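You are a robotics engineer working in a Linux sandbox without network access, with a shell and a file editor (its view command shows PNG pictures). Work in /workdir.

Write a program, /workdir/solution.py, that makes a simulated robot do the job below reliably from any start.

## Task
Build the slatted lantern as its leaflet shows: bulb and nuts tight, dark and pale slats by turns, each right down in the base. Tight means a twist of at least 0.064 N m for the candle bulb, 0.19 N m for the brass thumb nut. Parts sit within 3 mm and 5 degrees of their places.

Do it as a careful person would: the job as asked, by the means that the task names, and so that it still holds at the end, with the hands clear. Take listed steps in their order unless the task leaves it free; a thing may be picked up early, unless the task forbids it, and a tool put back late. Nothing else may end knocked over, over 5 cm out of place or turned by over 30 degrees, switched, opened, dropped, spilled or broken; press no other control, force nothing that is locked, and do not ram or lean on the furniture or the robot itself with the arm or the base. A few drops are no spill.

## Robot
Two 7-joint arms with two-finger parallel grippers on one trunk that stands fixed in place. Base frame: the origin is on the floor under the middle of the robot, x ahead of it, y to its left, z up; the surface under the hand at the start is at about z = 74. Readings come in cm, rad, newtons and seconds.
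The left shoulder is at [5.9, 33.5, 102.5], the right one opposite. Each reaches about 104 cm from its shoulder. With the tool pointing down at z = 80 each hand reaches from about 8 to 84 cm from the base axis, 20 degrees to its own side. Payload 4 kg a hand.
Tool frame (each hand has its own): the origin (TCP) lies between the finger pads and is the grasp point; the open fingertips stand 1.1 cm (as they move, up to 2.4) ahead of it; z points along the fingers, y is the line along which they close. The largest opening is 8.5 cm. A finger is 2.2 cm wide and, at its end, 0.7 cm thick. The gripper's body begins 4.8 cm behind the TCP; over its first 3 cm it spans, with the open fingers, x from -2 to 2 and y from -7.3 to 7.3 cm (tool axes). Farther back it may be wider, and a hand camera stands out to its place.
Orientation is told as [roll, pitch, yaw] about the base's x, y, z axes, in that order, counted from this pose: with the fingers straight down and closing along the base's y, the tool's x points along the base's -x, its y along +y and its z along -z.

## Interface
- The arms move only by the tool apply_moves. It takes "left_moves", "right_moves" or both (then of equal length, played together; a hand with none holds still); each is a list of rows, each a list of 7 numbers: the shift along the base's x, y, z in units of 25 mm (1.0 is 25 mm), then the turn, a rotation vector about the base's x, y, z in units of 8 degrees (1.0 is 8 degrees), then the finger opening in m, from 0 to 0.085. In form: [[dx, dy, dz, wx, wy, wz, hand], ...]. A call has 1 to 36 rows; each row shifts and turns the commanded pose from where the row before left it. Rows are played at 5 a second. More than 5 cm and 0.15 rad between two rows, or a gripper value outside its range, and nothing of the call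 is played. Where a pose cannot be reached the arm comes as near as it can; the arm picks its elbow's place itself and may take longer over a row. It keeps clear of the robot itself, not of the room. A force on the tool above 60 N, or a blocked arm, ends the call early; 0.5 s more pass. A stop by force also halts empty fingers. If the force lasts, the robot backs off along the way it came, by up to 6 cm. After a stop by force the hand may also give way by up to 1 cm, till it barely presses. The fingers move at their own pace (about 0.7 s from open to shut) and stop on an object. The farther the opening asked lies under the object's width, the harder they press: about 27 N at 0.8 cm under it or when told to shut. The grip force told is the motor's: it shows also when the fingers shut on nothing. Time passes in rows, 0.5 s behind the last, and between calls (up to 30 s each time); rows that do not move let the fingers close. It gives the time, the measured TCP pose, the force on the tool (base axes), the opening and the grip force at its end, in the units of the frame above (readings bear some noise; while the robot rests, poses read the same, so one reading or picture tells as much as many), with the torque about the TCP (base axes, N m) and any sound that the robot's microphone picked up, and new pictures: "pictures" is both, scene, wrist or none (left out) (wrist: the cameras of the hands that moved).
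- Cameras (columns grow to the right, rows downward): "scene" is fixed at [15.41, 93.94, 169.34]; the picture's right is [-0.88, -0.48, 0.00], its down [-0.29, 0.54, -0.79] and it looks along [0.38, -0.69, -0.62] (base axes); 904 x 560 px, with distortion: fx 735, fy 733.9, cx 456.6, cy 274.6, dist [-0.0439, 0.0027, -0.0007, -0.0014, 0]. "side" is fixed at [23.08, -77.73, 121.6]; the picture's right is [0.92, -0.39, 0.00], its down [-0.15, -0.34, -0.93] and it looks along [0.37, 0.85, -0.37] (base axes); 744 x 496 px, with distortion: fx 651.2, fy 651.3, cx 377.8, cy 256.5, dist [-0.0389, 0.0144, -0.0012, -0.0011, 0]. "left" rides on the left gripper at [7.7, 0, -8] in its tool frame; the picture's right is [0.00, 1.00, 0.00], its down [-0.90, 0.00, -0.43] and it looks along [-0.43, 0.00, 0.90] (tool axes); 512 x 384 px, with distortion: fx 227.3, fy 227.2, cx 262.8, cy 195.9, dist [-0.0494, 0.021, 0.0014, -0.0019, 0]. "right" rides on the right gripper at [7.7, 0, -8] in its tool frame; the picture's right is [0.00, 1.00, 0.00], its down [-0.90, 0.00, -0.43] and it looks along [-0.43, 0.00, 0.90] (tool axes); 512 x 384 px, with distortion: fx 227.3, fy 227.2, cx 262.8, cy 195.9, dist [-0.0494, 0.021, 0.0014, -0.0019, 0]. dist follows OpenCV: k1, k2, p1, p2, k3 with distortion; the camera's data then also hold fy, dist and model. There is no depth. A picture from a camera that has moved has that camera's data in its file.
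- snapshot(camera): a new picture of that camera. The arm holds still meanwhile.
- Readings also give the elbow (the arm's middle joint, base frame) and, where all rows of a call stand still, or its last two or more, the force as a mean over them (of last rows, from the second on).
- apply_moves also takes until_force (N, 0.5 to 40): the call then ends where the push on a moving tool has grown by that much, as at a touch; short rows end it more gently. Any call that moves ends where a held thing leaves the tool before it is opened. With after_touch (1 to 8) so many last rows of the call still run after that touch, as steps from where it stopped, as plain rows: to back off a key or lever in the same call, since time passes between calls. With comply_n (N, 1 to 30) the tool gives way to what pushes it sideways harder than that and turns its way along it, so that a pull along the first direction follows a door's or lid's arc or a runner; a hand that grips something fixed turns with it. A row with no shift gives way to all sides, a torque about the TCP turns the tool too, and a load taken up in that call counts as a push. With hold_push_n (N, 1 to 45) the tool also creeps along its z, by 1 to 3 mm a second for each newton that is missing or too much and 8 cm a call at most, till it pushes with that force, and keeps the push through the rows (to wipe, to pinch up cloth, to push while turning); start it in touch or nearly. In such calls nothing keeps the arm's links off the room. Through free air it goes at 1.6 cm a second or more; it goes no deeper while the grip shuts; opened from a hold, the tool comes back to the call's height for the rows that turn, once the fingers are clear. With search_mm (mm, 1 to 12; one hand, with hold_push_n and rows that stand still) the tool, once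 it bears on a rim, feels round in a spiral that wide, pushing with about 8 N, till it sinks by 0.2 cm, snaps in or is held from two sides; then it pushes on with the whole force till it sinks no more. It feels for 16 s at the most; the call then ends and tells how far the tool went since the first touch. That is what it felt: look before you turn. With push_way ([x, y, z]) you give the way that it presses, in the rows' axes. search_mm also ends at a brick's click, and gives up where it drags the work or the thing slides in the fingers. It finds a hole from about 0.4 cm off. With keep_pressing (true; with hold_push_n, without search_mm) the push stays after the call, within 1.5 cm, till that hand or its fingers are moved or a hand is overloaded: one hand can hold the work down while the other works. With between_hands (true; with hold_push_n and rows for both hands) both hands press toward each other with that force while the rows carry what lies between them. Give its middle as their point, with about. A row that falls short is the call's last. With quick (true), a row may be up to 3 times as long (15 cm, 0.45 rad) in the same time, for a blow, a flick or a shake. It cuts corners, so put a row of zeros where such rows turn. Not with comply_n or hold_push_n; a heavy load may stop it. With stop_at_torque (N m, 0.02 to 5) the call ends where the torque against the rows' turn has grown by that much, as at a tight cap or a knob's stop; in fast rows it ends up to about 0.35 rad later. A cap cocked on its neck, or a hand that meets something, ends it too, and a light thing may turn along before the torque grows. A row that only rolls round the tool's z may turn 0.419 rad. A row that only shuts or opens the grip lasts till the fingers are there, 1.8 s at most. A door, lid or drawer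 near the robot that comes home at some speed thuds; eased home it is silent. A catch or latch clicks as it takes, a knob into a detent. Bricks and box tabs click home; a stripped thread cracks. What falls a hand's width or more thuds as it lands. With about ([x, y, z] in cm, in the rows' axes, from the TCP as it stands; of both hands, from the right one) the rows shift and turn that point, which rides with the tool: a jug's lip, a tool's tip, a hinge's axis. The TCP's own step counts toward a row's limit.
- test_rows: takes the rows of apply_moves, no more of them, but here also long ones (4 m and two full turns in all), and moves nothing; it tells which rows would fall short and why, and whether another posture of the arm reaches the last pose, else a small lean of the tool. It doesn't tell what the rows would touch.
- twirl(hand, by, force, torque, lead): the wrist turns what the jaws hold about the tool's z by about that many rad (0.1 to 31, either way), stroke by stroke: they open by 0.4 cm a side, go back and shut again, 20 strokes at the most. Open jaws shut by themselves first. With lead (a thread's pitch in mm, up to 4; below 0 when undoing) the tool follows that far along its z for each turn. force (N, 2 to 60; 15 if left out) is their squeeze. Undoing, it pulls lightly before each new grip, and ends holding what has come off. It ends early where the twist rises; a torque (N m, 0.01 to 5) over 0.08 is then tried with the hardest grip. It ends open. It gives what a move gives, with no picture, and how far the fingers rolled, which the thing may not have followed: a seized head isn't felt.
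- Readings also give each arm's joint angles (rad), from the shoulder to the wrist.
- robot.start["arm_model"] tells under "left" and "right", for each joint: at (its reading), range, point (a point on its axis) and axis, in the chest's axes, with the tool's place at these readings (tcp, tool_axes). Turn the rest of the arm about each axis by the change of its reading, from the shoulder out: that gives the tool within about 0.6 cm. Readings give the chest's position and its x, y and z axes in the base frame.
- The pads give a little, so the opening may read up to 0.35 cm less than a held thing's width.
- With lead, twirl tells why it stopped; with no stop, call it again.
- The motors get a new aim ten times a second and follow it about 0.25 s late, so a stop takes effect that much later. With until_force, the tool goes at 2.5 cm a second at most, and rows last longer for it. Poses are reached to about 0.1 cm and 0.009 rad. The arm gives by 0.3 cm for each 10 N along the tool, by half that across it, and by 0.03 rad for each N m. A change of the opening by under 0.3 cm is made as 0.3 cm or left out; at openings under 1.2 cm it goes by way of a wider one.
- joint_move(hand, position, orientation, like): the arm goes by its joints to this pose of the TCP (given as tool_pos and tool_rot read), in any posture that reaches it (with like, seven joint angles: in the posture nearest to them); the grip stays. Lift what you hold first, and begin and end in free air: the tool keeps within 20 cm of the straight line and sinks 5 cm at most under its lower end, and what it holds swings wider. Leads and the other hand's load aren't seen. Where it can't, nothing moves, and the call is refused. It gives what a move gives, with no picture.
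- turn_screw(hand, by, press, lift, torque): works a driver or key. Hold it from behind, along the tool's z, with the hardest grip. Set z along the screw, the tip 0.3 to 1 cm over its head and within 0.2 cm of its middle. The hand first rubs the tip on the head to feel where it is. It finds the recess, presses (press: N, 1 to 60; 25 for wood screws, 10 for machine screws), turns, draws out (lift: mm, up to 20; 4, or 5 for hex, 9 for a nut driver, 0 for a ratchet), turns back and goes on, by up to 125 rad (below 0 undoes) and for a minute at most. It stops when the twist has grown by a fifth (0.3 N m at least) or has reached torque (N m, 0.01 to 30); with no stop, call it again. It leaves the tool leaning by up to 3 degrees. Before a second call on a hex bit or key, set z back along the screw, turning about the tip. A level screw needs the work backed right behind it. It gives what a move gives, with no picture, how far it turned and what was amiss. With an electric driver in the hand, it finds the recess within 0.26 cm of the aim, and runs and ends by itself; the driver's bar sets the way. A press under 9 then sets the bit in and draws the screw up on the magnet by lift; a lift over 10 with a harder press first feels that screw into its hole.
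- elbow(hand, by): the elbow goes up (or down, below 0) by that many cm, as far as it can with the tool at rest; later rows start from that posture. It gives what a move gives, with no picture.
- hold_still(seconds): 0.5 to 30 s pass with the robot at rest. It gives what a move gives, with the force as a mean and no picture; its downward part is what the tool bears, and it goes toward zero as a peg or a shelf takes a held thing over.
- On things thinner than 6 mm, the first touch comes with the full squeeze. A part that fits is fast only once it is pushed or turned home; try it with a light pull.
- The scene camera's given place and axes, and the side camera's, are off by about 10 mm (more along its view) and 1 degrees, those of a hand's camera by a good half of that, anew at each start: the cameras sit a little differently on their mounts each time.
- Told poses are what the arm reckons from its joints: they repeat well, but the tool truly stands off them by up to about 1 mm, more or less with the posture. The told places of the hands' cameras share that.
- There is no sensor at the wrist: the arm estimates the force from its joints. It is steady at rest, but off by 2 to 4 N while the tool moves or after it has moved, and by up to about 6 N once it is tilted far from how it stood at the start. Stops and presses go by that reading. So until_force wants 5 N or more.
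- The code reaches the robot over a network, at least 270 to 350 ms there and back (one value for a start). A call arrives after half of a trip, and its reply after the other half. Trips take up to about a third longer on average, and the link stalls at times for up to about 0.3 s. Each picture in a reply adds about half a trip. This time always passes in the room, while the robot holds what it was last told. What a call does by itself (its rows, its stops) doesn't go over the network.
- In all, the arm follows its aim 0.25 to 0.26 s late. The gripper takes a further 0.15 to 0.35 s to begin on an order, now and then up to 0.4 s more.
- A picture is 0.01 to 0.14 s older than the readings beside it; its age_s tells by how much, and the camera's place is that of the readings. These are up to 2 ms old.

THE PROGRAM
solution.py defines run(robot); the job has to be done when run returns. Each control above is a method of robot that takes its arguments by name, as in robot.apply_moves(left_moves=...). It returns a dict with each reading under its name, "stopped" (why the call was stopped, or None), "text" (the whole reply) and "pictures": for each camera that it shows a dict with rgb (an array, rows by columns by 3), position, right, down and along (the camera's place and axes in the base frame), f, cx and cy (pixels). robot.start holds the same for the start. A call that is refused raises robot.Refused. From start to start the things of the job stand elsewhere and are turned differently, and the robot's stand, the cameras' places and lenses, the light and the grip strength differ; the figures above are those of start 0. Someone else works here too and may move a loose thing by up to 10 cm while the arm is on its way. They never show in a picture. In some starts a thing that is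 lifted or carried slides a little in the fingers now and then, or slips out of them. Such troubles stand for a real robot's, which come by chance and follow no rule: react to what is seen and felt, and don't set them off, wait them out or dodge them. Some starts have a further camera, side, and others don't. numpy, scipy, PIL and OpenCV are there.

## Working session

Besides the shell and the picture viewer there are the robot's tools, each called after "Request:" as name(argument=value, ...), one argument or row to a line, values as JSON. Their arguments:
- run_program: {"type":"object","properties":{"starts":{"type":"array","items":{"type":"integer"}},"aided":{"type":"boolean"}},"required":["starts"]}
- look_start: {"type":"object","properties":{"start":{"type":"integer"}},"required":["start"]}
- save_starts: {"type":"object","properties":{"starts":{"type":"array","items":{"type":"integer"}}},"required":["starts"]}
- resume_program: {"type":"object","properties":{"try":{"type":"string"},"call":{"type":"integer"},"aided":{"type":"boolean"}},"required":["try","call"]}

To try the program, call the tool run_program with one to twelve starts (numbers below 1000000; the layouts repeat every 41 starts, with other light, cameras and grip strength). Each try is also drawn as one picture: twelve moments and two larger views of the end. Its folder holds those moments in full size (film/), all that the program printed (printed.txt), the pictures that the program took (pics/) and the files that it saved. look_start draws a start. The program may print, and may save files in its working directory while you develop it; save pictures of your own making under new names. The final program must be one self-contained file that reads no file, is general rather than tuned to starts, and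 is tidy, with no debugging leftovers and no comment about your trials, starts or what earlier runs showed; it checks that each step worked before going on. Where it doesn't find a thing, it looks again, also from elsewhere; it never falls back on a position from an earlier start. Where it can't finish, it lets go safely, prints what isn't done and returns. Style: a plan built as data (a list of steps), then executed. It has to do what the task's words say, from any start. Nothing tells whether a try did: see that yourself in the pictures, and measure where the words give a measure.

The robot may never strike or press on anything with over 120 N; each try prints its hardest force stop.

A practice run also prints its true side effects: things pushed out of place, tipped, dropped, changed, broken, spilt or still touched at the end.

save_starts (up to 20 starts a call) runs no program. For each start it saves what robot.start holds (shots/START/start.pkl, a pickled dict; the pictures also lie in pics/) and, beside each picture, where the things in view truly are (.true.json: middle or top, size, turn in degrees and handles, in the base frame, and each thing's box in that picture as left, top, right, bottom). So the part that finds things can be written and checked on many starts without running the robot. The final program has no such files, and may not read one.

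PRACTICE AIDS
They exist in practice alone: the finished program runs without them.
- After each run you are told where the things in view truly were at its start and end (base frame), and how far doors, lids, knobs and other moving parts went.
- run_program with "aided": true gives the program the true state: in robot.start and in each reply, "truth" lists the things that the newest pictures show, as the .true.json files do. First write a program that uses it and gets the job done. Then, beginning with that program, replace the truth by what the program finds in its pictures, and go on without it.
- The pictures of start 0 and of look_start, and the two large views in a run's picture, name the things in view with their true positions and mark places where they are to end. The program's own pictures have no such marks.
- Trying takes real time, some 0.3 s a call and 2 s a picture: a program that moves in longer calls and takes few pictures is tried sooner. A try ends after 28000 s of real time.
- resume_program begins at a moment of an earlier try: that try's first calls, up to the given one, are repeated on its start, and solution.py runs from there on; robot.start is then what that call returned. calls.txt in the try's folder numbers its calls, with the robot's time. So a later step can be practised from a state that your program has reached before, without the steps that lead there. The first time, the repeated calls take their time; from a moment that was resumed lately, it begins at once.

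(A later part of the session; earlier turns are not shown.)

```bash
cd /workdir/dev; cat src/b_arm.py src/c_kit.py
```

```text
# ----------------------------------------------------------------------------------------------
# The hand's shape, the arm's reach and its moves
# ----------------------------------------------------------------------------------------------

WIDEST = 8.5
FINGER_SOLIDS = 14                          # so many of the hand's solids lie ahead of its camera
FAR_REACH, NEAR_REACH = 72.6, 27.0          # shoulder to wrist
ROLL_RANGE = (-2.85, 3.3)                   # the last joint; the elbow swings out for the upper end
CAMERA_MOUNT = pose((7.7, 0, -8.05), turn(-0.445 * Y) @ turn(math.pi / 2 * Z))


def fingertip(opening):
    """How far the fingertips stand ahead of the TCP."""
    return 1.1 + 0.93 * (math.sqrt(5.715 ** 2 - (opening / 2 - 0.49) ** 2) - 4.3)


@lru_cache(None)
def hand_solids(opening):
    """The hand in its tool frame, as pairs of a solid and the room to keep round it."""
    tip, half = fingertip(opening), opening / 2
    knuckle = 5.2 + 0.16 * opening, -6.3 - 0.27 * opening
    solids = []
    for s in (-1, 1):
        joint = (0, s * (half + 1.9), tip - 4.5)
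        solids += [(box((-1.1, 1.1), (s * half, s * (half + 0.75)), (tip - 3.8, tip)), 0.08),
                   (box((-0.75, 0.75), (s * (half + 0.7), s * (half + 1.3)), (tip - 4.2, tip - 1.6)), 0.15),
                   (box((-1.9, 1.9), (s * (half + 0.1), s * (half + 1.6)), (tip - 5.3, tip - 3.9)), 0.25),
                   (box((-1.4, 1.4), (s * (half + 1.6), s * (half + 2.9)), (tip - 5.6, tip - 3.9)), 0.25),
                   (bar(joint, (0, s * knuckle[0], knuckle[1] - 0.6), 1.4, 0.7), 0.3),
                   (bar((0, s * (half + 0.8), tip - 4.8), (0, s * 1.3, -7.6), 1.9, 0.6), 0.3)]
    solids += [(box((-2, 2), (-4.2, 4.2), (-10, -6.5)), 0.4),
               (box((-2, 2), (-2, 2), (-6.5, -4.8)), 0.3),
               (rod(3.9, -22, -9.7), 0.4),
               (rod(4.7, -35, -22), 0.8),
               (box((-5.8, -2), (-1.7, 1.7), (-11.8, -8)), 0.4),
               (box((3.5, 7.4), (-4.6, 4.6), (-16.3, -13.4)), 0.5),
               (bar((3.6, 0, -12.1), (7.2, 0, -10.2), 0.6, 0.6), 0.5),
               (bar((7.65, 0, -8.3), (8.75, 0, -10.9), 1.3, 1.4), 0.6)]
    return solids


@lru_cache(None)
def hand_skin(opening):
    """Points on the hand, and the room that each is to keep."""
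    skins = [(solid.skin(0.75 if room < 0.2 else 1.0 if room < 0.7 else 1.8), room)
             for solid, room in hand_solids(opening)]
    return np.vstack([s for s, _ in skins]), np.concatenate([np.full(len(s), room) for s, room in skins])


def swing_and_yaw(axes):
    """Splits tool axes into a yaw about the vertical and the level turn that follows it."""
    swing = turn_between(-Z, axes[:, 2])
    return turn_vector(swing), heading(swing.T @ axes @ DOWN)


def line(a, b, step=2.0, turn_step=0.1):
    """Poses on the straight way from a to b, without a."""
    distance, angle = gap_between(a, b)
    count = max(1, math.ceil(max(distance / step, angle / turn_step)))
    vector = turn_vector(b[:3, :3] @ a[:3, :3].T)
    return [pose(a[:3, 3] + t * (b[:3, 3] - a[:3, 3]), turn(t * vector) @ a[:3, :3])
            for t in np.arange(1, count + 1) / count]


class Arm:
    """One arm: what it can reach, what it was last told, and its moves."""

    def __init__(self, robot, side):
        self.robot, self.side = robot, side
        self.sign = 1 if side == "left" else -1
        model = robot.start["arm_model"][side]
        points = np.array(model["point"]) + robot.start["chest position"]
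        tcp = np.array(model["tcp"]) + robot.start["chest position"]
        self.shoulder = points[1]
        self.links = length(points[3] - points[1]), length(points[5] - points[3]), length(tcp - points[5])
        self.read(robot.start)
        self.aim = self.tool.copy()
        self.grip = WIDEST
        self.held = None
        self.lens_error, self.white = np.eye(4), np.full(3, 150.0)
        self.flange = np.eye(3)
        self.flange = self.joint_axes(self.joints).T @ self.mirror(self.tool[:3, :3])

    def read(self, reply):
        def value(name):
            return np.array(reply[f"{self.side}_{name}"], float)
        self.reply = reply
        self.tool = pose(value("tool_pos"), Rotation.from_euler("xyz", value("tool_rot")).as_matrix() @ DOWN)
        self.force, self.torque = value("contact_force"), value("torque")
        self.opening, self.squeeze = float(value("opening")), float(value("finger_force"))
        self.joints, self.elbow = value("joint angles"), value("elbow")

    # Reach

    def mirror(self, axes):
        flip = np.diag([1.0, self.sign, 1.0])
        return flip @ axes @ flip

    @staticmethod
    def joint_axes(joints):
        axes = np.eye(3)
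        for angle, axis in zip(joints, (-Z, Y, Z, Y, Z, Y, Z)):
            axes = axes @ turn(angle * axis)
        return axes

    def wrist(self, tool):
        return tool[:3, 3] - self.links[2] * tool[:3, 2]

    def stretch(self, tool):
        return length(self.wrist(tool) - self.shoulder)

    def elbow_for(self, tool, swivel=0.5):
        """Where the elbow is when it is swung outward from its highest place by the swivel."""
        upper, fore, _ = self.links
        span = min(max(self.stretch(tool), 12.0), upper + fore - 0.01)
        along = unit(self.wrist(tool) - self.shoulder)
        out = unit(np.cross(Z, along))
        foot = (upper ** 2 - fore ** 2 + span ** 2) / (2 * span)
        away = math.cos(swivel) * np.cross(along, out) + math.sin(swivel) * self.sign * out
        return self.shoulder + foot * along + math.sqrt(upper ** 2 - foot ** 2) * away

    def wrist_joints(self, tool):
        """The bend of the wrist and the roll of the last joint in the usual posture."""
        flip = np.array([1.0, self.sign, 1.0])
        fore = unit(self.wrist(tool) - self.elbow_for(tool)) * flip
        local = (self.mirror(tool[:3, :3]) @ self.flange.T).T @ fore
        roll = math.atan2(local[1], -local[0])
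        return math.acos(np.clip(local[2], -1, 1)), (roll - ROLL_RANGE[1]) % (2 * math.pi) + ROLL_RANGE[1] - 2 * math.pi

    def strain(self, tool):
        """0 for an easy pose, rising to 1 at the limit of what the arm can do."""
        stretch = self.stretch(tool)
        bend, roll = self.wrist_joints(tool)
        return max(0.0, (stretch - FAR_REACH) / 4 + 1, (NEAR_REACH - stretch) / 6 + 1, (bend - 1.65) / 0.3,
                   (0.7 - bend) / 0.4, (roll - ROLL_RANGE[1]) / 0.5 + 1, (ROLL_RANGE[0] - roll) / 0.3 + 1)

    def within_reach(self, tool):
        """The pose, leaned toward the shoulder about its TCP as far as the reach demands."""
        inward = self.shoulder - tool[:3, 3]
        for _ in range(60):
            if self.stretch(tool) <= FAR_REACH and self.wrist_joints(tool)[0] < 1.92:
                break
            tool = turned(tool, DEG * unit(np.cross(-tool[:3, 2], inward)), tool[:3, 3])
        return tool

    def sweep(self, a, b):
        """Poses from a to b that roll the hand the way round that its last joint allows."""
        (swing_a, yaw_a), (swing_b, yaw_b) = swing_and_yaw(a[:3, :3]), swing_and_yaw(b[:3, :3])
        first = self.wrist_joints(a)[1]
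        if a is self.tool:
            first = self.joints[6] + wrap(first - self.joints[6])
        for pace, extra in product((1, 0.5, 2), (0, 2 * math.pi, -2 * math.pi)):
            yaw = wrap(yaw_b - yaw_a) + extra
            count = max(1, math.ceil(max(length(b[:3, 3] - a[:3, 3]) / 4,
                                         (abs(yaw) + length(swing_b - swing_a)) / 0.14)))
            path = [self.within_reach(pose(a[:3, 3] + t ** pace * (b[:3, 3] - a[:3, 3]),
                                           turn(swing_a + t ** pace * (swing_b - swing_a)) @ facing(yaw_a + t * yaw,
                                                                                                    0)))
                    for t in np.arange(1, count + 1) / count]
            rolls = [first] + [self.wrist_joints(p)[1] for p in path]
            steady = np.unwrap(rolls)
            if abs(steady[-1] - rolls[-1]) < 1 and min(first, ROLL_RANGE[0]) - 0.15 < steady.min() <= steady.max() < max(first, ROLL_RANGE[1]) + 0.15:
                return path
        return None

    def forearm(self, tool=None):
        if tool is None:
            return bar(self.wrist(self.tool), self.elbow, 5, 5, "rod")
        return bar(self.wrist(tool), self.elbow_for(tool), 5, 5, "rod")

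    def solids(self, tool=None, opening=None):
        """The hand and the forearm, where they stand or at a pose."""
        hand = hand_solids(round(self.opening if opening is None else opening, 1))
        return [solid.at(self.tool if tool is None else tool) for solid, _ in hand] + [self.forearm(tool)]

    def load(self):
        """Where the held part is."""
        return self.tool @ self.held.offset

    def grips_something(self, width):
        return width - 0.3 < self.opening < width + 0.45

    # Moves

    def rows(self, path, rest=0, quick=False):
        rows, last = [], self.aim
        for goal in path:
            for p in line(last, goal, 4.8, 0.3 if quick else 0.145):
                rows.append([*((p[:3, 3] - last[:3, 3]) / 2.5), *(turn_vector(p[:3, :3] @ last[:3, :3].T) / (8 * DEG))])
                last = p
        return [[float(v) for v in (*row, self.grip / 100)] for row in rows + [[0] * 6] * rest]

    def follow(self, path, rest=0, **options):
        """Plays a path; tells why it ended early, or None."""
        rows = self.rows(path, rest, "quick" in options)
        size = math.ceil(len(rows) / math.ceil(len(rows) / 36))
        for first in range(0, len(rows), size):
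            self.read(self.robot.apply_moves(**{f"{self.side}_moves": rows[first:first + size]}, **options))
            if self.reply["stopped"]:
                break
        goal = path[-1] if path else self.aim
        distance, angle = gap_between(self.tool, goal)
        missed = "the arm fell short" if distance > 1.2 or angle > 0.07 else None
        self.aim = self.tool.copy() if self.reply["stopped"] or missed else goal.copy()
        return self.reply["stopped"] or missed

    def go(self, path, exact=True):
        """Plays a path through free air; unless it is to be exact, the arm may fall short of its end."""
        self.aim = self.tool.copy()
        why = self.follow(path) if path else None
        if why and (exact or self.reply["stopped"]):
            raise Trouble(f"the {self.side} arm stopped: {why}")
        if self.held and not self.grips_something(self.held.width):
            raise Trouble(f"the {self.held.part.kind.name} slipped out of the {self.side} hand")

    def nudge(self, goal, step=2.0, **options):
        """A straight move by which the measured pose is to get to the goal; the arm's aims lie 1 mm and 0.5 deg apart."""
        swing = turn_vector(goal[:3, :3] @ self.tool[:3, :3].T)
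        axes = turn(swing * (np.abs(swing) > 0.33 * DEG)) @ self.aim[:3, :3]
        return self.follow(line(self.aim, pose(self.aim[:3, 3] + np.round(goal[:3, 3] - self.tool[:3, 3], 1), axes),
                                step), **options)

    def unwind(self):
        """Brings a shoulder that is folded over backward into the usual posture, in which the arm reaches farther."""
        if self.joints[1] < 0 and abs(self.joints[0]) > math.pi / 2:
            self.go(line(self.tool, shifted(self.tool, max(110 - self.tool[2, 3], 0) * Z)))
            like = wrap(self.joints * (1, -1, 1, 1, 1, 1, 1) + (math.pi, 0, math.pi, 0, 0, 0, 0))
            self.read(self.robot.joint_move(hand=self.side, position=self.reply[f"{self.side}_tool_pos"],
                                            orientation=self.reply[f"{self.side}_tool_rot"], like=like.tolist()))
            self.aim = self.tool.copy()

        self.grip = min(max(opening, 0.0), WIDEST)
        self.follow([], rest=1)

# ----------------------------------------------------------------------------------------------
# The kit. A part's frame has its origin in the middle of its foot and z along its axis; the
# lantern's frame has its origin in the middle of the base's top face.
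# ----------------------------------------------------------------------------------------------

PITCH = 5.8                                 # rods and slots stand this far from the middle
BASE_HEIGHT, SOCKET_TOP, ROD_TIP = 2.4, 3.0, 14.8
FRAME_FOOT, FRAME_TOP = 13.0, 14.0
MAT_THICKNESS = 1.1
LEAD_IN = 0.7                               # the length of the tapered end of a slat or a rod
QUARTERS = [turn(k * math.pi / 2 * Z) for k in range(4)]
CORNERS = [(q @ (PITCH, PITCH, 0))[:2] for q in QUARTERS]


# Colours against the mat's: the range of log lightness, of log red over blue and of log green over both.
MAT = ((-0.7, 0.3), (-0.12, 0.06), (-0.03, 0.03))
WOOD = ((-0.45, 0.45), (0.24, 0.46), (-0.022, 0.024))
BRASS = ((-0.9, 0.6), (0.25, 1.2), (0.06, 0.4))
BLACK = ((-1.4, -0.45), (-0.02, 0.17), (-0.07, 0.03))
WHITE = ((-0.7, 0.45), (0.08, 0.23), (-0.03, 0.012))
CREAM = ((-0.2, 0.55), (0.07, 0.34), (0.004, 0.055))
DARK = ((-0.95, -0.22), (0.22, 0.5), (-0.1, -0.015))
PALE = ((-0.6, 0.3), (0.25, 0.48), (0.008, 0.06))


@dataclass(eq=False)
class Kind:
    name: str
    height: float
    solids: list
    colour: tuple
    holes: list = ()                        # their mouths, which look darker than the face round them
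    spins: int = 24                         # turns about its axis that leave it the same
    tilts: tuple = (0,)                     # at which it may come to rest, in degrees
    rests: tuple = (0,)                     # at which it may be set down on the mat
    raised: float = 0.4                     # how far above the mat it may be kept
    stand: list = ()                        # what it is kept on
    holds: list = ()                        # height of a grip, how far the fingertips pass it, and width
    leans: tuple = (0, 5, 10, 15, 20, 30, 45, -10, -20, -30, -45)
    side_holds: list = ()                   # for a part that does not stand as it should; the best first
    reversible: bool = False                # whether its ends are alike
    white_foot: float = 0.0                 # up to this height it is paler than its colour
    taper: tuple = (0, 0, 0)                # the share of its width and thickness that its foot lacks

    @lru_cache(None)
    def skin(self):
        return np.vstack([solid.skin(0.8) for solid in self.solids])

    @lru_cache(None)
    def core(self):
        """Points inside it that can be made out from all sides."""
        bulk = max(solid.half.prod() for solid in self.solids)
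        inner = [Solid(solid.form, solid.place, np.maximum(solid.half - 0.6, 0.01)).skin(1.3)
                 for solid in self.solids if solid.half.prod() > 0.25 * bulk]
        return np.unique(np.round(np.vstack(inner) * 2) / 2, axis=0)

    def tapered(self, points):
        return points * (1 - np.outer(np.clip(1 - points[:, 2] / LEAD_IN, 0, 1), self.taper))

    def tinted(self):
        """Points that show its colour."""
        return self.core()[self.core()[:, 2] >= self.white_foot] if self.white_foot else self.core()


def mouths(radius, *heights):
    return [rod(radius, z, z) for z in heights]


def slot_mouth(x, y, z):
    return box((x - 0.38, x + 0.38), (y - 1.33, y + 1.33), (z, z))


def slot_mouths(z):
    return [slot_mouth(PITCH, y, z).at(pose(axes=q)) for q in QUARTERS for y in (-1.9, 1.9)]


SLAT_SHAPE = dict(height=17.7,
                  solids=[box((-1.2, 1.2), (-0.25, 0.25), (0, 15.5)), box((-1.6, 1.6), (-0.25, 0.25), (15.5, 17.7))],
                  taper=(0.17, 0.3, 0), spins=2, tilts=(0, 90), rests=(90,),
                  holds=[(17.3, 0.9, 0.5), (17.5, 0.3, 0.5)], leans=(15, 25, 35, 45, 55, 59, 63, 67),
                  side_holds=[(h, 0.9, w) for h in (9.5, 11.5, 7.5, 5.5, 13.5, 3.5, 1.5) for w in (0.5, 2.4)]
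                  + [(16.6, 0.9, 3.2), (16.6, 0.9, 0.5)])
COLLAR = Kind("brass collar", 1.4, [rod(2.83, 0, 1.38, bore=2.62)], BRASS,
              mouths(1.35, 0.22), tilts=(0, 20, 180), rests=(0, 180),
              holds=[(0.9, 0.75, 5.66)], side_holds=[(0.7, 1.0, 5.66), (0.7, 0.2, 5.66)])
BULB = Kind("candle bulb", 8.6, [rod(0.62, 0.1, 2.2), rod(1.72, 1.4, 8.6, form="egg")],
            CREAM, tilts=(0, 45, 82, 98), rests=(98,),
            white_foot=3.5, holds=[(5.3, 1.1, 3.45)], leans=(0,),
            side_holds=[(5.0, 1.1, 3.45), (0.6, 0.5, 1.35), (5.0, 0.5, 3.45),
                        (4.2, 0.5, 3.45), (5.8, 0.5, 3.45), (0.2, 0.4, 1.35),
                        (6.8, 0.5, 3.35), (3.2, 0.5, 3.35), (-0.3, 0.4, 1.35)])
SHADE = Kind("opal shade", 11.0, [rod(2.5, 0, 11)], WHITE, mouths(2.22, 0, 11),
             tilts=(0, 90), rests=(0, 90), reversible=True,
             holds=[(9.8, 1.2, 5.0)], side_holds=[(h, 1.1, 5.0) for h in (4.5, 3, 1.3)])
SLEEVE = Kind("corner sleeve", 13.0, [rod(0.79, 0, 13)], BLACK, mouths(0.38, 0, 13),
              tilts=(0, 90), rests=(0, 90), reversible=True,
              stand=[rod(0.4, 0, 3.5)], holds=[(11.8, 1.2, 1.55)], leans=(0, 10, 20, 30, 40, 50),
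              side_holds=[(h, 1.0, 1.55) for h in (6.5, 5, 3.5, 2, 0.7)])
FRAME = Kind("top frame", 1.0, [box((4, 7.5), (-7.5, 4), (0, 1)).at(pose(axes=q)) for q in QUARTERS], WOOD,
             slot_mouths(1) + [rod(0.38, 1, 1, x, y) for x, y in CORNERS], spins=4, raised=1.5,
             stand=[box((4.8, 6.8), (-8.8, 8.8), (-1.2, 0)).at(pose(axes=q)) for q in QUARTERS],
             holds=[(0.5, 1.0, 3.5), (0.6, 0.4, 3.5)], leans=(0, 10, 20, 30, -10, -20, -30),
             side_holds=[(0.5, 1.0, 3.5)])
NUT = Kind("thumb nut", 1.6, [rod(0.58, 0, 0.5), rod(1.18, 0.5, 1.6)], BRASS,
           mouths(0.32, 0, 1.6), tilts=(0, 38, 90, 140, 180),
           rests=(0, 90, 180), holds=[(1.05, 0.7, 2.4)], side_holds=[(1.05, 0.7, 2.4), (1.05, 0.2, 2.4)])
DARK_SLAT = Kind("dark slat", colour=DARK, **SLAT_SHAPE)
PALE_SLAT = Kind("pale slat", colour=PALE, **SLAT_SHAPE)
SLATS = (DARK_SLAT, PALE_SLAT)
KIT = {FRAME: 1, SLEEVE: 4, DARK_SLAT: 4, PALE_SLAT: 4, SHADE: 1, COLLAR: 1, BULB: 1, NUT: 4}
BASE = Kind("base", 0.0, [box((-7.5, 7.5), (-7.5, 7.5), (-BASE_HEIGHT, 0)), rod(1.2, 0, SOCKET_TOP)]
            + [rod(0.3, 0, ROD_TIP, x, y) for x, y in CORNERS], WOOD,
            slot_mouths(0) + mouths(0.73, SOCKET_TOP), spins=4)
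RACK = Kind("slat rack", 3.25, [box((-10, 10), (-2.2, 2.2), (0, 3.25))], WOOD, spins=2)
SLOT_DEPTH = 2.85
RACK_SLOTS = [pose((x, 0, RACK.height - SLOT_DEPTH), QUARTERS[1]) for x in (-7.5, -2.5, 2.5, 7.5)]
HOLDER = Kind("bulb holder", 2.2, [box((-2, 2), (-2, 2), (0, 2.2))], WOOD, mouths(0.7, 2.2), spins=4)
FINGERS = Kind("open fingers", 0.0, [solid for s in (-1, 1) for solid in (
    box((-1.08, 0.85), (s * 4.25, s * 4.4), (-2.7, 1.0)), box((0, 1.08), (s * 4.415, s * 4.91), (-2.7, 0.7)))], WOOD)
CLEATS = [box((7.5, 8.7), (-4.2, 4.2), (-BASE_HEIGHT, -1.2)).at(pose(axes=q)) for q in QUARTERS]


@dataclass(eq=False)
class Part:
    kind: Kind
    place: np.ndarray
    merit: float = 1.0                      # how well the pictures agreed with it
    seat: np.ndarray = None                 # where it belongs, once it is there for good

    def solids(self):
        return [solid.at(self.place) for solid in self.kind.solids]

    def middle(self):
        return carry(self.place, (0, 0, self.kind.height / 2))


@dataclass
class Hold:
    """A part in a hand, with its pose in the tool's frame."""
    part: Part
    offset: np.ndarray
    width: float
    interim: bool = False                   # whether the other hand is to take it over


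@dataclass
class Bench:
    """All that is known about the things on the table."""
    floor: float = 75.0                     # the mat's top; the table is at about 74
    lantern: np.ndarray = None
    mat: Solid = None
    area: tuple = None                      # where loose parts are looked for
    surroundings: list = field(default_factory=list)        # the table and what rises behind it
    stands: list = field(default_factory=list)              # what the sleeves and the frame are kept on
    fixtures: list = field(default_factory=list)
    parts: list = field(default_factory=list)

    def things(self, *without):
        """The solids that stand on the mat."""
        cleats = [] if self.lantern is None else [solid.at(self.lantern) for solid in CLEATS]
        return cleats + [solid for part in self.fixtures + self.parts if part not in without for solid in part.solids()]

    def solids(self, *without):
        return [self.mat, *self.surroundings, *self.stands, *self.things(*without)]

    def all(self, kind):
        return [part for part in self.fixtures + self.parts if part.kind is kind]

    def fitted(self, *kinds):
        return [part for part in self.parts if part.kind in kinds and part.seat is not None]

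    def loose(self, *kinds):
        return [part for part in self.parts if part.kind in kinds and part.seat is None]

    def surrounds(self, part):
        """Whether a part is on or in the lantern."""
        return np.abs(carry(inverse(self.lantern), part.middle())[:2]).max() < 7.5

    def ceiling(self):
        """The height above which the way is free."""
        return self.floor + 20.0
```

```bash
cd /workdir/dev; cat src/d_plan.py
```

```text
# ----------------------------------------------------------------------------------------------
# Choosing grips and ways
# ----------------------------------------------------------------------------------------------

RELEASE_PLAY = 0.9                          # how much wider the fingers open to let a part go
MEETING, APPROACH = (50.0, 0.0, 106.0), 7.0  # where the hands pass a part on, and their straight way to it
ALL_WAYS = (X, Y, Z, -X, -Y, -Z)


def grip_pose(kind, hold, lean, flush=(-Z,), steep=0.55):
    """The tool's pose in a part's frame; along the ways that they point steeply, the fingertips stay within its outline."""
    height, depth, width = hold
    axes = facing(math.pi / 2 * (kind in SLATS and width > 1), lean)
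    tip = height * Z + depth * axes[:, 2]
    for way in flush:
        if way @ axes[:, 2] > steep:
            tip -= way * max(tip @ way + 1.1 * abs(way @ axes[:, 0]) + 0.15 - (kind.skin() @ way).max(), 0)
    return pose(tip - fingertip(width) * axes[:, 2], axes)


@lru_cache(None)
def grips(kind, leans=None):
    """The ways to hold a kind of part: a cost, the tool's pose in the part's frame and the width.

    These are the usual grips, or else the side holds at some leans in degrees."""
    if leans is None:
        ways = [(0.6 * rank + 0.5 * abs(lean * DEG) + 0.6 * (lean < 0), hold, lean, () if kind.stand else (-Z,), 0.55)
                for (rank, hold), lean in product(enumerate(kind.holds), kind.leans)]
    else:
        ways = [(0.1 * rank + cost, hold, lean, ALL_WAYS, steep)
                for (rank, hold), lean,
                (cost, steep) in product(enumerate(kind.side_holds), leans, ((0, 2), (0.3, 0.55), (0.5, 0.45)))]
    found = {}
    for (cost, hold, lean, flush, steep), side in product(ways, (-5.75, 5.75) if kind is FRAME else (0,)):
        grip = shifted(grip_pose(kind, hold, lean * DEG, flush, steep), side * Y)
        if leans is None or room_along([grip], hold[2], kind.solids, cap=0.1) > -0.2:
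            found.setdefault(grip.round(3).tobytes(), (cost, grip, hold[2]))
    return list(found.values())


def makeshift_grips(kind):
    return grips(kind, tuple(range(-165, 181, 15)))


def end_for_end(kind, place):
    return place @ pose(kind.height * Z, DOWN)


def spins(kind, place):
    """The poses in which a part is the same as at a place; one of them has its y axis level."""
    if kind.spins > 4:
        axis = place[:3, 2]
        side = unit(np.cross(Z, axis)) if abs(axis[2]) < math.cos(3 * DEG) else unit(np.cross(axis, X))
        place = pose(place[:3, 3], np.column_stack([np.cross(side, axis), side, axis]))
    return [end @ pose(axes=turn(2 * math.pi * k / kind.spins * Z))
            for end in [place, end_for_end(kind, place)][:1 + kind.reversible] for k in range(kind.spins)]


def twin(kind, place, like):
    """Of the poses in which a part is the same as at a place, the one that is turned most like another."""
    if kind.reversible and place[:3, 2] @ like[:3, 2] < 0:
        place = end_for_end(kind, place)
    if kind.spins > 4:
        return pose(place[:3, 3], turn_between(like[:3, 2], place[:3, 2]) @ like[:3, :3])
    return min(spins(kind, place), key=lambda p: gap_between(p, like)[1])


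def room_along(path, opening, solids, held=None, cap=1.5):
    """The least room that the hand, and what it holds, has along a path."""
    points, margins = hand_skin(round(opening, 1))
    if held is not None:
        load = carry(held.offset, held.part.kind.skin())
        points, margins = np.vstack([points, load]), np.concatenate([margins, np.full(len(load), 0.1)])
    least = cap
    for first in range(0, len(path), 4):
        least = min(least, clearance(np.array([carry(p, points) for p in path[first:first + 4]]), margins, solids, cap))
        if least < -0.5:
            break
    return least


def room_between(arm, tools, other, other_tool):
    """The least room between one arm at some poses and the other at one."""
    points = np.vstack([carry(other_tool, hand_skin(WIDEST)[0][::2]), other.forearm(other_tool).skin(4)])
    return clearance(points, 0.5, [solid for tool in tools for solid in arm.solids(tool)], 4)


def lowest(tool, held=None):
    """The height of the lowest point of a hand and of what it holds."""
    load = [] if held is None else [carry(held.offset, held.part.kind.skin())]
    return carry(tool, np.vstack([hand_skin(WIDEST / 2)[0], *load]))[:, 2].min()


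def rise_needed(tool, ceiling, held=None):
    return max(ceiling - lowest(tool, held), 0.0)


def column(arm, foot, straight, rise, step=2.0):
    """Poses from a pose upward: upright as far as straight, then leaning as the reach demands."""
    rise = max(rise, straight)
    heights = np.unique(np.concatenate([np.linspace(0, straight, math.ceil(straight / step) + 1),
                                        np.linspace(straight, rise, math.ceil((rise - straight) / step) + 1)]))
    return [shifted(foot, h * Z) if h <= straight else arm.within_reach(shifted(foot, h * Z)) for h in heights]


def column_cost(arm, bench, foot, straight, opening, held, bound, leeway):
    """What it costs to come down onto a pose and to leave it again; infinite where it cannot be done."""
    if foot[2, 2] > -0.3:
        return math.inf
    strain = max(arm.strain(foot), arm.strain(shifted(foot, straight * Z)))
    cost = 1.5 * strain ** 2 + 0.1 * abs(arm.wrist_joints(foot)[1] - 2.0) + 0.08 * max(-arm.sign * foot[1, 3] - 5, 0)
    if strain > 1 + leeway or cost >= bound:
        return math.inf
    solids = bench.solids(held.part)
    if room_along([foot], opening, solids, cap=0.1) < -leeway:
        return math.inf
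    underside = carry(foot @ held.offset, held.part.kind.skin())[:, 2].min()
    tall = [solid for solid in solids if solid.extent()[1][2] > underside + 0.4]
    path = column(arm, foot, straight, rise_needed(foot, bench.ceiling(), held))
    cost += 0.3 * max(arm.strain(p) for p in path[::3]) ** 2 + gap_between(path[0], path[-1])[1]
    free = [p for p in path if p[2, 3] - foot[2, 3] > straight + 0.01]
    room = min(room_along(path, opening, tall), room_along(free, opening, tall, held) + 0.5 * held.interim)
    return math.inf if room < -leeway else cost + 0.6 * (1.5 - room) ** 2


def best_column(arm, bench, held, place, straight, opening, bound=math.inf, leeway=0.0):
    """The cost and the tool's pose of the cheapest way to have a held part at a place; no pose where there is none."""
    best = bound, None
    tools = [p @ inverse(held.offset) for p in spins(held.part.kind, place)]
    for tool in sorted((tool for tool in tools if tool[2, 2] < -0.3), key=arm.strain):
        cost = column_cost(arm, bench, tool, straight, opening, held, best[0], leeway)
        if cost < best[0]:
            best = cost, tool
    return best


@dataclass
class Transfer:
    """How a part gets from where it lies to a place."""
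    arm: Arm
    held: Hold
    pick: np.ndarray
    opening: float
    cost: float


def draw_out(bench, part):
    """How far a part is lifted straight up from where it rests."""
    if tilt(part.place) > 15 * DEG:
        return 0.8
    if bench.surrounds(part):
        return max(bench.lantern[2, 3] + ROD_TIP + 0.3 - part.place[2, 3], 0.8)
    return 3.6 if part.kind in (SLEEVE, *SLATS) else 2.2 if part.kind in (BULB, FRAME) else 0.8


def openings(width):
    """How wide the fingers may open to go round a part, and what that costs."""
    return (min(width + 1.8, WIDEST), 0.0), (width + 0.7, 0.5)


def best_transfer(arms, bench, parts, place, straight, choice):
    """The cheapest way to take one of the parts to a place with one of some grips, or None."""
    best, kind = None, parts[0].kind
    for arm, (cost, grip, width) in product(arms, choice):
        bound = best.cost if best else math.inf
        holds = [Hold(part, inverse(grip), width) for part in parts]
        if not any((p @ grip)[2, 2] < -0.3 for part in parts for p in spins(kind, part.place)):
            continue
        more, put = best_column(arm, bench, holds[0], place, straight, width + RELEASE_PLAY, bound - cost)
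        for held, (opening, extra) in product(holds, openings(width)) if put is not None else ():
            spent = cost + more + extra
            last, pick = best_column(arm, bench, held, held.part.place,
                                     draw_out(bench, held.part), opening, bound - spent)
            if pick is not None:
                bound = spent + last
                best = Transfer(arm, held, pick, opening, bound)
    return best


def placing_grips(arm, bench, part, place, straight):
    """The usual grips with which an arm can put a part at a place, with what that costs."""
    found = [(cost, grip, width,
              *best_column(arm, bench, Hold(part, inverse(grip), width), place, straight, width + RELEASE_PLAY))
             for cost, grip, width in grips(part.kind)]
    return [(cost + more, grip, width) for cost, grip, width, more, tool in found if tool is not None]


def best_pick(handicaps, bench, part, bound=math.inf):
    """The cheapest way for one of some arms to get hold of a part anyhow, or None."""
    best, options = None, []
    for place, (cost, grip, width) in product(spins(part.kind, part.place), makeshift_grips(part.kind)):
        tool = place @ grip
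        if tool[2, 2] < -0.45:
            cost += 0.8 * math.acos(min(-tool[2, 2], 1)) + 1.5 * abs(tool[2, 1])
            options += [(cost + handicap + extra, arm, tool, Hold(part, inverse(grip), width, True), opening)
                        for (arm, handicap), (opening, extra) in product(handicaps.items(), openings(width))]
    for least, arm, tool, held, opening in sorted(options, key=lambda option: option[0]):
        if least >= bound:
            break
        cost = least + column_cost(arm, bench, tool, draw_out(bench, part), opening, held, bound - least, 0.0)
        if cost < bound:
            best, bound = Transfer(arm, held, tool, opening, cost), cost
    return best


def best_handover(giver, taker, bench, choice):
    """The poses of both hands at which the taker gets one of some grips on the giver's part, and its hold; or None."""
    held, part, fits = giver.held, giver.held.part, []
    hand = [solid for solid, _ in hand_solids(round(held.width + RELEASE_PLAY, 1))]
    for (cost, grip, width), place in product(choice, spins(part.kind, held.offset)):
        tool = place @ grip
        apart = [tool] + [p for d in (2, 4, APPROACH) for p in (tool @ pose(-d * Z), shifted(tool, d * Z))]
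        room = room_along(apart, width + RELEASE_PLAY, hand)
        if room > 0.15:
            fits.append((cost + (1.5 - room) ** 2, tool, Hold(part, inverse(grip), width)))
    middle = carry(held.offset, part.kind.height / 2 * Z)
    poses = [pose(MEETING, facing(-giver.sign * yaw * DEG, lean * DEG) @ turn(roll * DEG * Z)) @ pose(-middle)
             for yaw, lean, roll in product(range(30, 121, 30), (30, 50, 70, 90), range(0, 360, 30))]
    poses = [(strain, p) for strain, p in ((giver.strain(p), p) for p in poses) if strain < 0.8]
    options = []
    for (cost, tool, hold), (strain, given) in product(sorted(fits, key=lambda fit: fit[0])[:16], poses):
        taken = given @ tool
        strain = max(strain, taker.strain(taken)) if taken[2, 2] < 0.05 else math.inf
        if strain < 0.8:
            options.append((cost + 2 * strain + (1 + taken[2, 2]) ** 2 + (1 + given[2, 2]) ** 2, given, taken, hold))
    for _, given, taken, hold in sorted(options, key=lambda option: option[0]):
        ends = [(giver, given), (taker, taken), (giver, given @ pose(-APPROACH * Z)),
                (taker, taken @ pose(-APPROACH * Z))]
        forearms = clearance(giver.forearm(given).skin(3), 0, taker.solids(taken),
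                             4), clearance(taker.forearm(taken).skin(3), 0, giver.solids(given), 4)
        if min(forearms) > 3 and all(arm.strain(tool) < 0.9 and room_along([tool], WIDEST, bench.solids(part)) > 1
                                     for arm, tool in ends):
            return given, taken, hold
    return None


def best_stroke(arms, bench, nut):
    """The arm, and its poses from the first to the last, that turn a nut clockwise the farthest in one grip."""
    best = None, []
    solids, width = bench.solids(nut), NUT.holds[0][2]
    for lean, arm in product((0, 10, 15, 20, 25, 30, -15, -20, -25, -30), arms):
        grip = grip_pose(NUT, NUT.holds[0], lean * DEG)
        tools = [pose(nut.place[:3, 3], turn(-15 * k * DEG * Z)) @ grip for k in range(24)]
        rolls = [arm.wrist_joints(tool)[1] for tool in tools]
        easy = [arm.strain(tool) < 0.95 and roll < 3.0 for tool, roll in zip(tools, rolls)]
        if sum(easy) > len(best[1]):
            free = [ok and room_along([tool], width + RELEASE_PLAY, solids, cap=0.1) >= 0
                    for ok, tool in zip(easy, tools)]
            for first in range(24):
                run = list(takewhile(lambda k: free[k] and (k == first or abs(rolls[k] - rolls[k - 1]) < 1),
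                                     ((first + n) % 24 for n in range(24))))
                steps = (len(run) - 1) // 3 * 3
                if steps + 1 > max(len(best[1]), 1):
                    best = arm, [tools[k] for k in run[(len(run) - steps - 1) // 2:][:steps + 1]]
    return best


def openness(bench, points, *without):
    """How free some points on the mat are from its edges and from things, tall ones above all."""
    rooms = [solid.distance(points) - 0.1 * (solid.extent()[1][2] - bench.floor)
             for solid in bench.stands + bench.things(*without)]
    return np.min(rooms + [(bench.mat.half - np.abs(carry(inverse(bench.mat.place), points)))[:, :2].min(1) - 1], 0)


def best_poke(arms, bench, part, way, distance):
    """The arm, its opening and the path on which one of its fingers pushes a part along a way; or None."""
    best, solids, middle = (0.0, None), bench.solids(part), part.middle()
    skin = carry(part.place, part.kind.skin()) - middle
    rear = middle + way * min(skin[np.abs(skin @ np.cross(Z, way)) < 1.1] @ way)
    for arm, opening, yaw, lean, side, height in product(arms, (6.2, WIDEST),
                                                         range(0, 360, 30), (0, 15), (-1, 1), (-0.5, 0.4)):
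        axes = facing(yaw * DEG, lean * DEG)
        tip = np.array([*(rear - 1.9 * way)[:2], max(middle[2] + height, bench.floor + 0.3)])
        start = pose(tip + axes @ (0, side * (opening / 2 + 0.35), -fingertip(opening)), axes)
        end = shifted(start, (distance + 1.0) * way)
        if max(arm.strain(start), arm.strain(end)) < 0.9 and room_along([start], opening,
                                                                        solids + part.solids(), cap=0.1) > 0.05:
            rises = [p for foot in (start, end) for p in column(arm, foot, 1.0, rise_needed(foot, bench.ceiling()))]
            worth = room_along(line(start, end, 1.0) + rises, opening,
                               solids) / (2 + height + max(-arm.sign * start[1, 3], 0) / 5)
            if worth > best[0]:
                best = worth, (arm, opening, [start] + line(start, end, 0.3))
    return best[1]


def best_shove(arms, bench, part):
    """The push that best gets a part to where it is easily taken, or None."""
    options, skin = [], carry(part.place, part.kind.skin())
    for angle in range(0, 360, 15):
        way, snug = turn(angle * DEG * Z) @ X, 0.1
        for distance in range(1, 12):
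            snug = min(snug, clearance(skin + distance * way, 0, [bench.mat, *bench.things(part)], 0.1))
            room = openness(bench, part.middle() + distance * way[None], part)[0]
            if snug > -0.25 and distance > 1 and room > 0:
                options.append((0.15 * distance - 2 * snug - 0.5 * min(room, 2), angle, way, distance))
    hopeless, place = set(), part.place
    for _, angle, way, distance in sorted(options, key=lambda option: option[0]):
        if angle not in hopeless:
            part.place = shifted(place, distance * way)
            easy = best_pick(dict.fromkeys(arms, 0), bench, part, 2.0)
            part.place = place
            poke = easy and best_poke(arms, bench, part, way, distance)
            if poke:
                return poke
            hopeless |= {angle} if easy else set()
    return None


def route(arm, goal, bench, other):
    """A path from where the arm stands to a pose that keeps clear of the things and of the other arm, or None."""
    start, best, opening = arm.tool, (0.0, None), max(arm.grip, arm.opening)
    solids = bench.solids(arm.held and arm.held.part)

    def raised(p, extra):
        return arm.within_reach(shifted(p, rise_needed(p, bench.ceiling() + extra, arm.held) * Z))

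    def drawn_in(p):
        return arm.within_reach(shifted(p, (arm.shoulder + (42, 0, 0) - p[:3, 3]) * (1, 0.5, 0)))

    def room(path):
        apart = room_between(arm, path[::3], other, other.tool)
        return min(room_along(path, opening, solids, arm.held),
                   room_along(path, opening, other.solids(), arm.held, 3) / 2, apart / 2)

    high, back = (raised(start, 3), raised(goal, 3)), arm.within_reach(start @ pose(-7 * Z))
    aside = [arm.within_reach(shifted(p, 12 * arm.sign * Y)) for p in high]
    enough = min(1.2, room([start]), room([goal])) - 0.05
    for stops in ([], [raised(start, 0), raised(goal, 0)], high, [aside[0], aside[1], high[1]], [aside[0], aside[1]],
                  [high[0], drawn_in(high[0]), drawn_in(high[1]), high[1]], [raised(start, 9), raised(goal, 9)],
                  [back, drawn_in(high[0]), drawn_in(high[1]), high[1]],
                  [drawn_in(start), drawn_in(high[0]), drawn_in(high[1]), high[1]]):
        stops = [start, *(stop for stop in stops if max(gap_between(stop, start)) > 1e-4), goal]
        legs = [arm.sweep(a, b) for a, b in zip(stops, stops[1:]) if max(gap_between(a, b)) > 1e-4]
        if any(leg is None for leg in legs):
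            continue
        path = [p for leg in legs for p in leg] or [goal]
        if min(arm.stretch(p) for p in path) < NEAR_REACH - 1:
            continue
        least = room([p for a, b in zip([start] + path, path) for p in line(a, b, 1.6, 0.1)])
        if least >= enough:
            return path
        if least > best[0]:
            best = least, path
    return best[1]


def best_lookout(arm, bench, worker, tools, held):
    """The pose from which the idle hand best sees a part that the other holds at some poses."""
    kind, solids = held.part.kind, bench.solids(held.part)
    places = [tool @ held.offset for tool in (tools[0], tools[-1])]
    target = np.mean([carry(place, (0, 0, 0.3 * kind.height)) for place in places], 0)
    scenes = [(carry(place, kind.core()), worker.solids(tool, held.width) + bench.things(held.part))
              for place, tool in zip(places, (tools[0], tools[-1]))]

    def worth(tool):
        eye, along = (tool @ CAMERA_MOUNT)[:3, [3, 2]].T
        sight = unit(target - eye)
        if arm.strain(tool) > 0.9 or angle_between(sight, along) > 22 * DEG or length(target - eye) > 34:
            return 0.0
        shares = [1 - np.any([solid.blocks(eye, points, -0.1) for solid in screens], 0).mean()
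                  for points, screens in scenes]
        return (0.1 + 0.3 * shares[0]
                + 0.6 * shares[1]) * (0.4 + min(abs(sight @ tools[0][:3, 1]), 0.7)) * (2 - length(target - eye) / 60)

    options = [(1.25 * worth(arm.tool), arm.tool)]
    for yaw, lean, distance in product(range(0, 360, 15), (20, 35), (24, 30)):
        camera = pose(axes=facing(yaw * DEG, lean * DEG)) @ CAMERA_MOUNT
        tool = pose(target - distance * camera[:3, 2], camera[:3, :3]) @ inverse(CAMERA_MOUNT)
        options.append((worth(tool)
                        * (1 - 0.15 * arm.strain(tool) - 0.02 * abs(arm.wrist_joints(tool)[1] - arm.joints[6])), tool))
    for value, tool in sorted(options, key=lambda option: -option[0]):
        if value > 0 and room_along([tool], WIDEST, solids) > 1.2 and room_between(worker, tools[::3] + tools[-1:],
                                                                                   arm, tool) > 2.5:
            return tool
    return None
```

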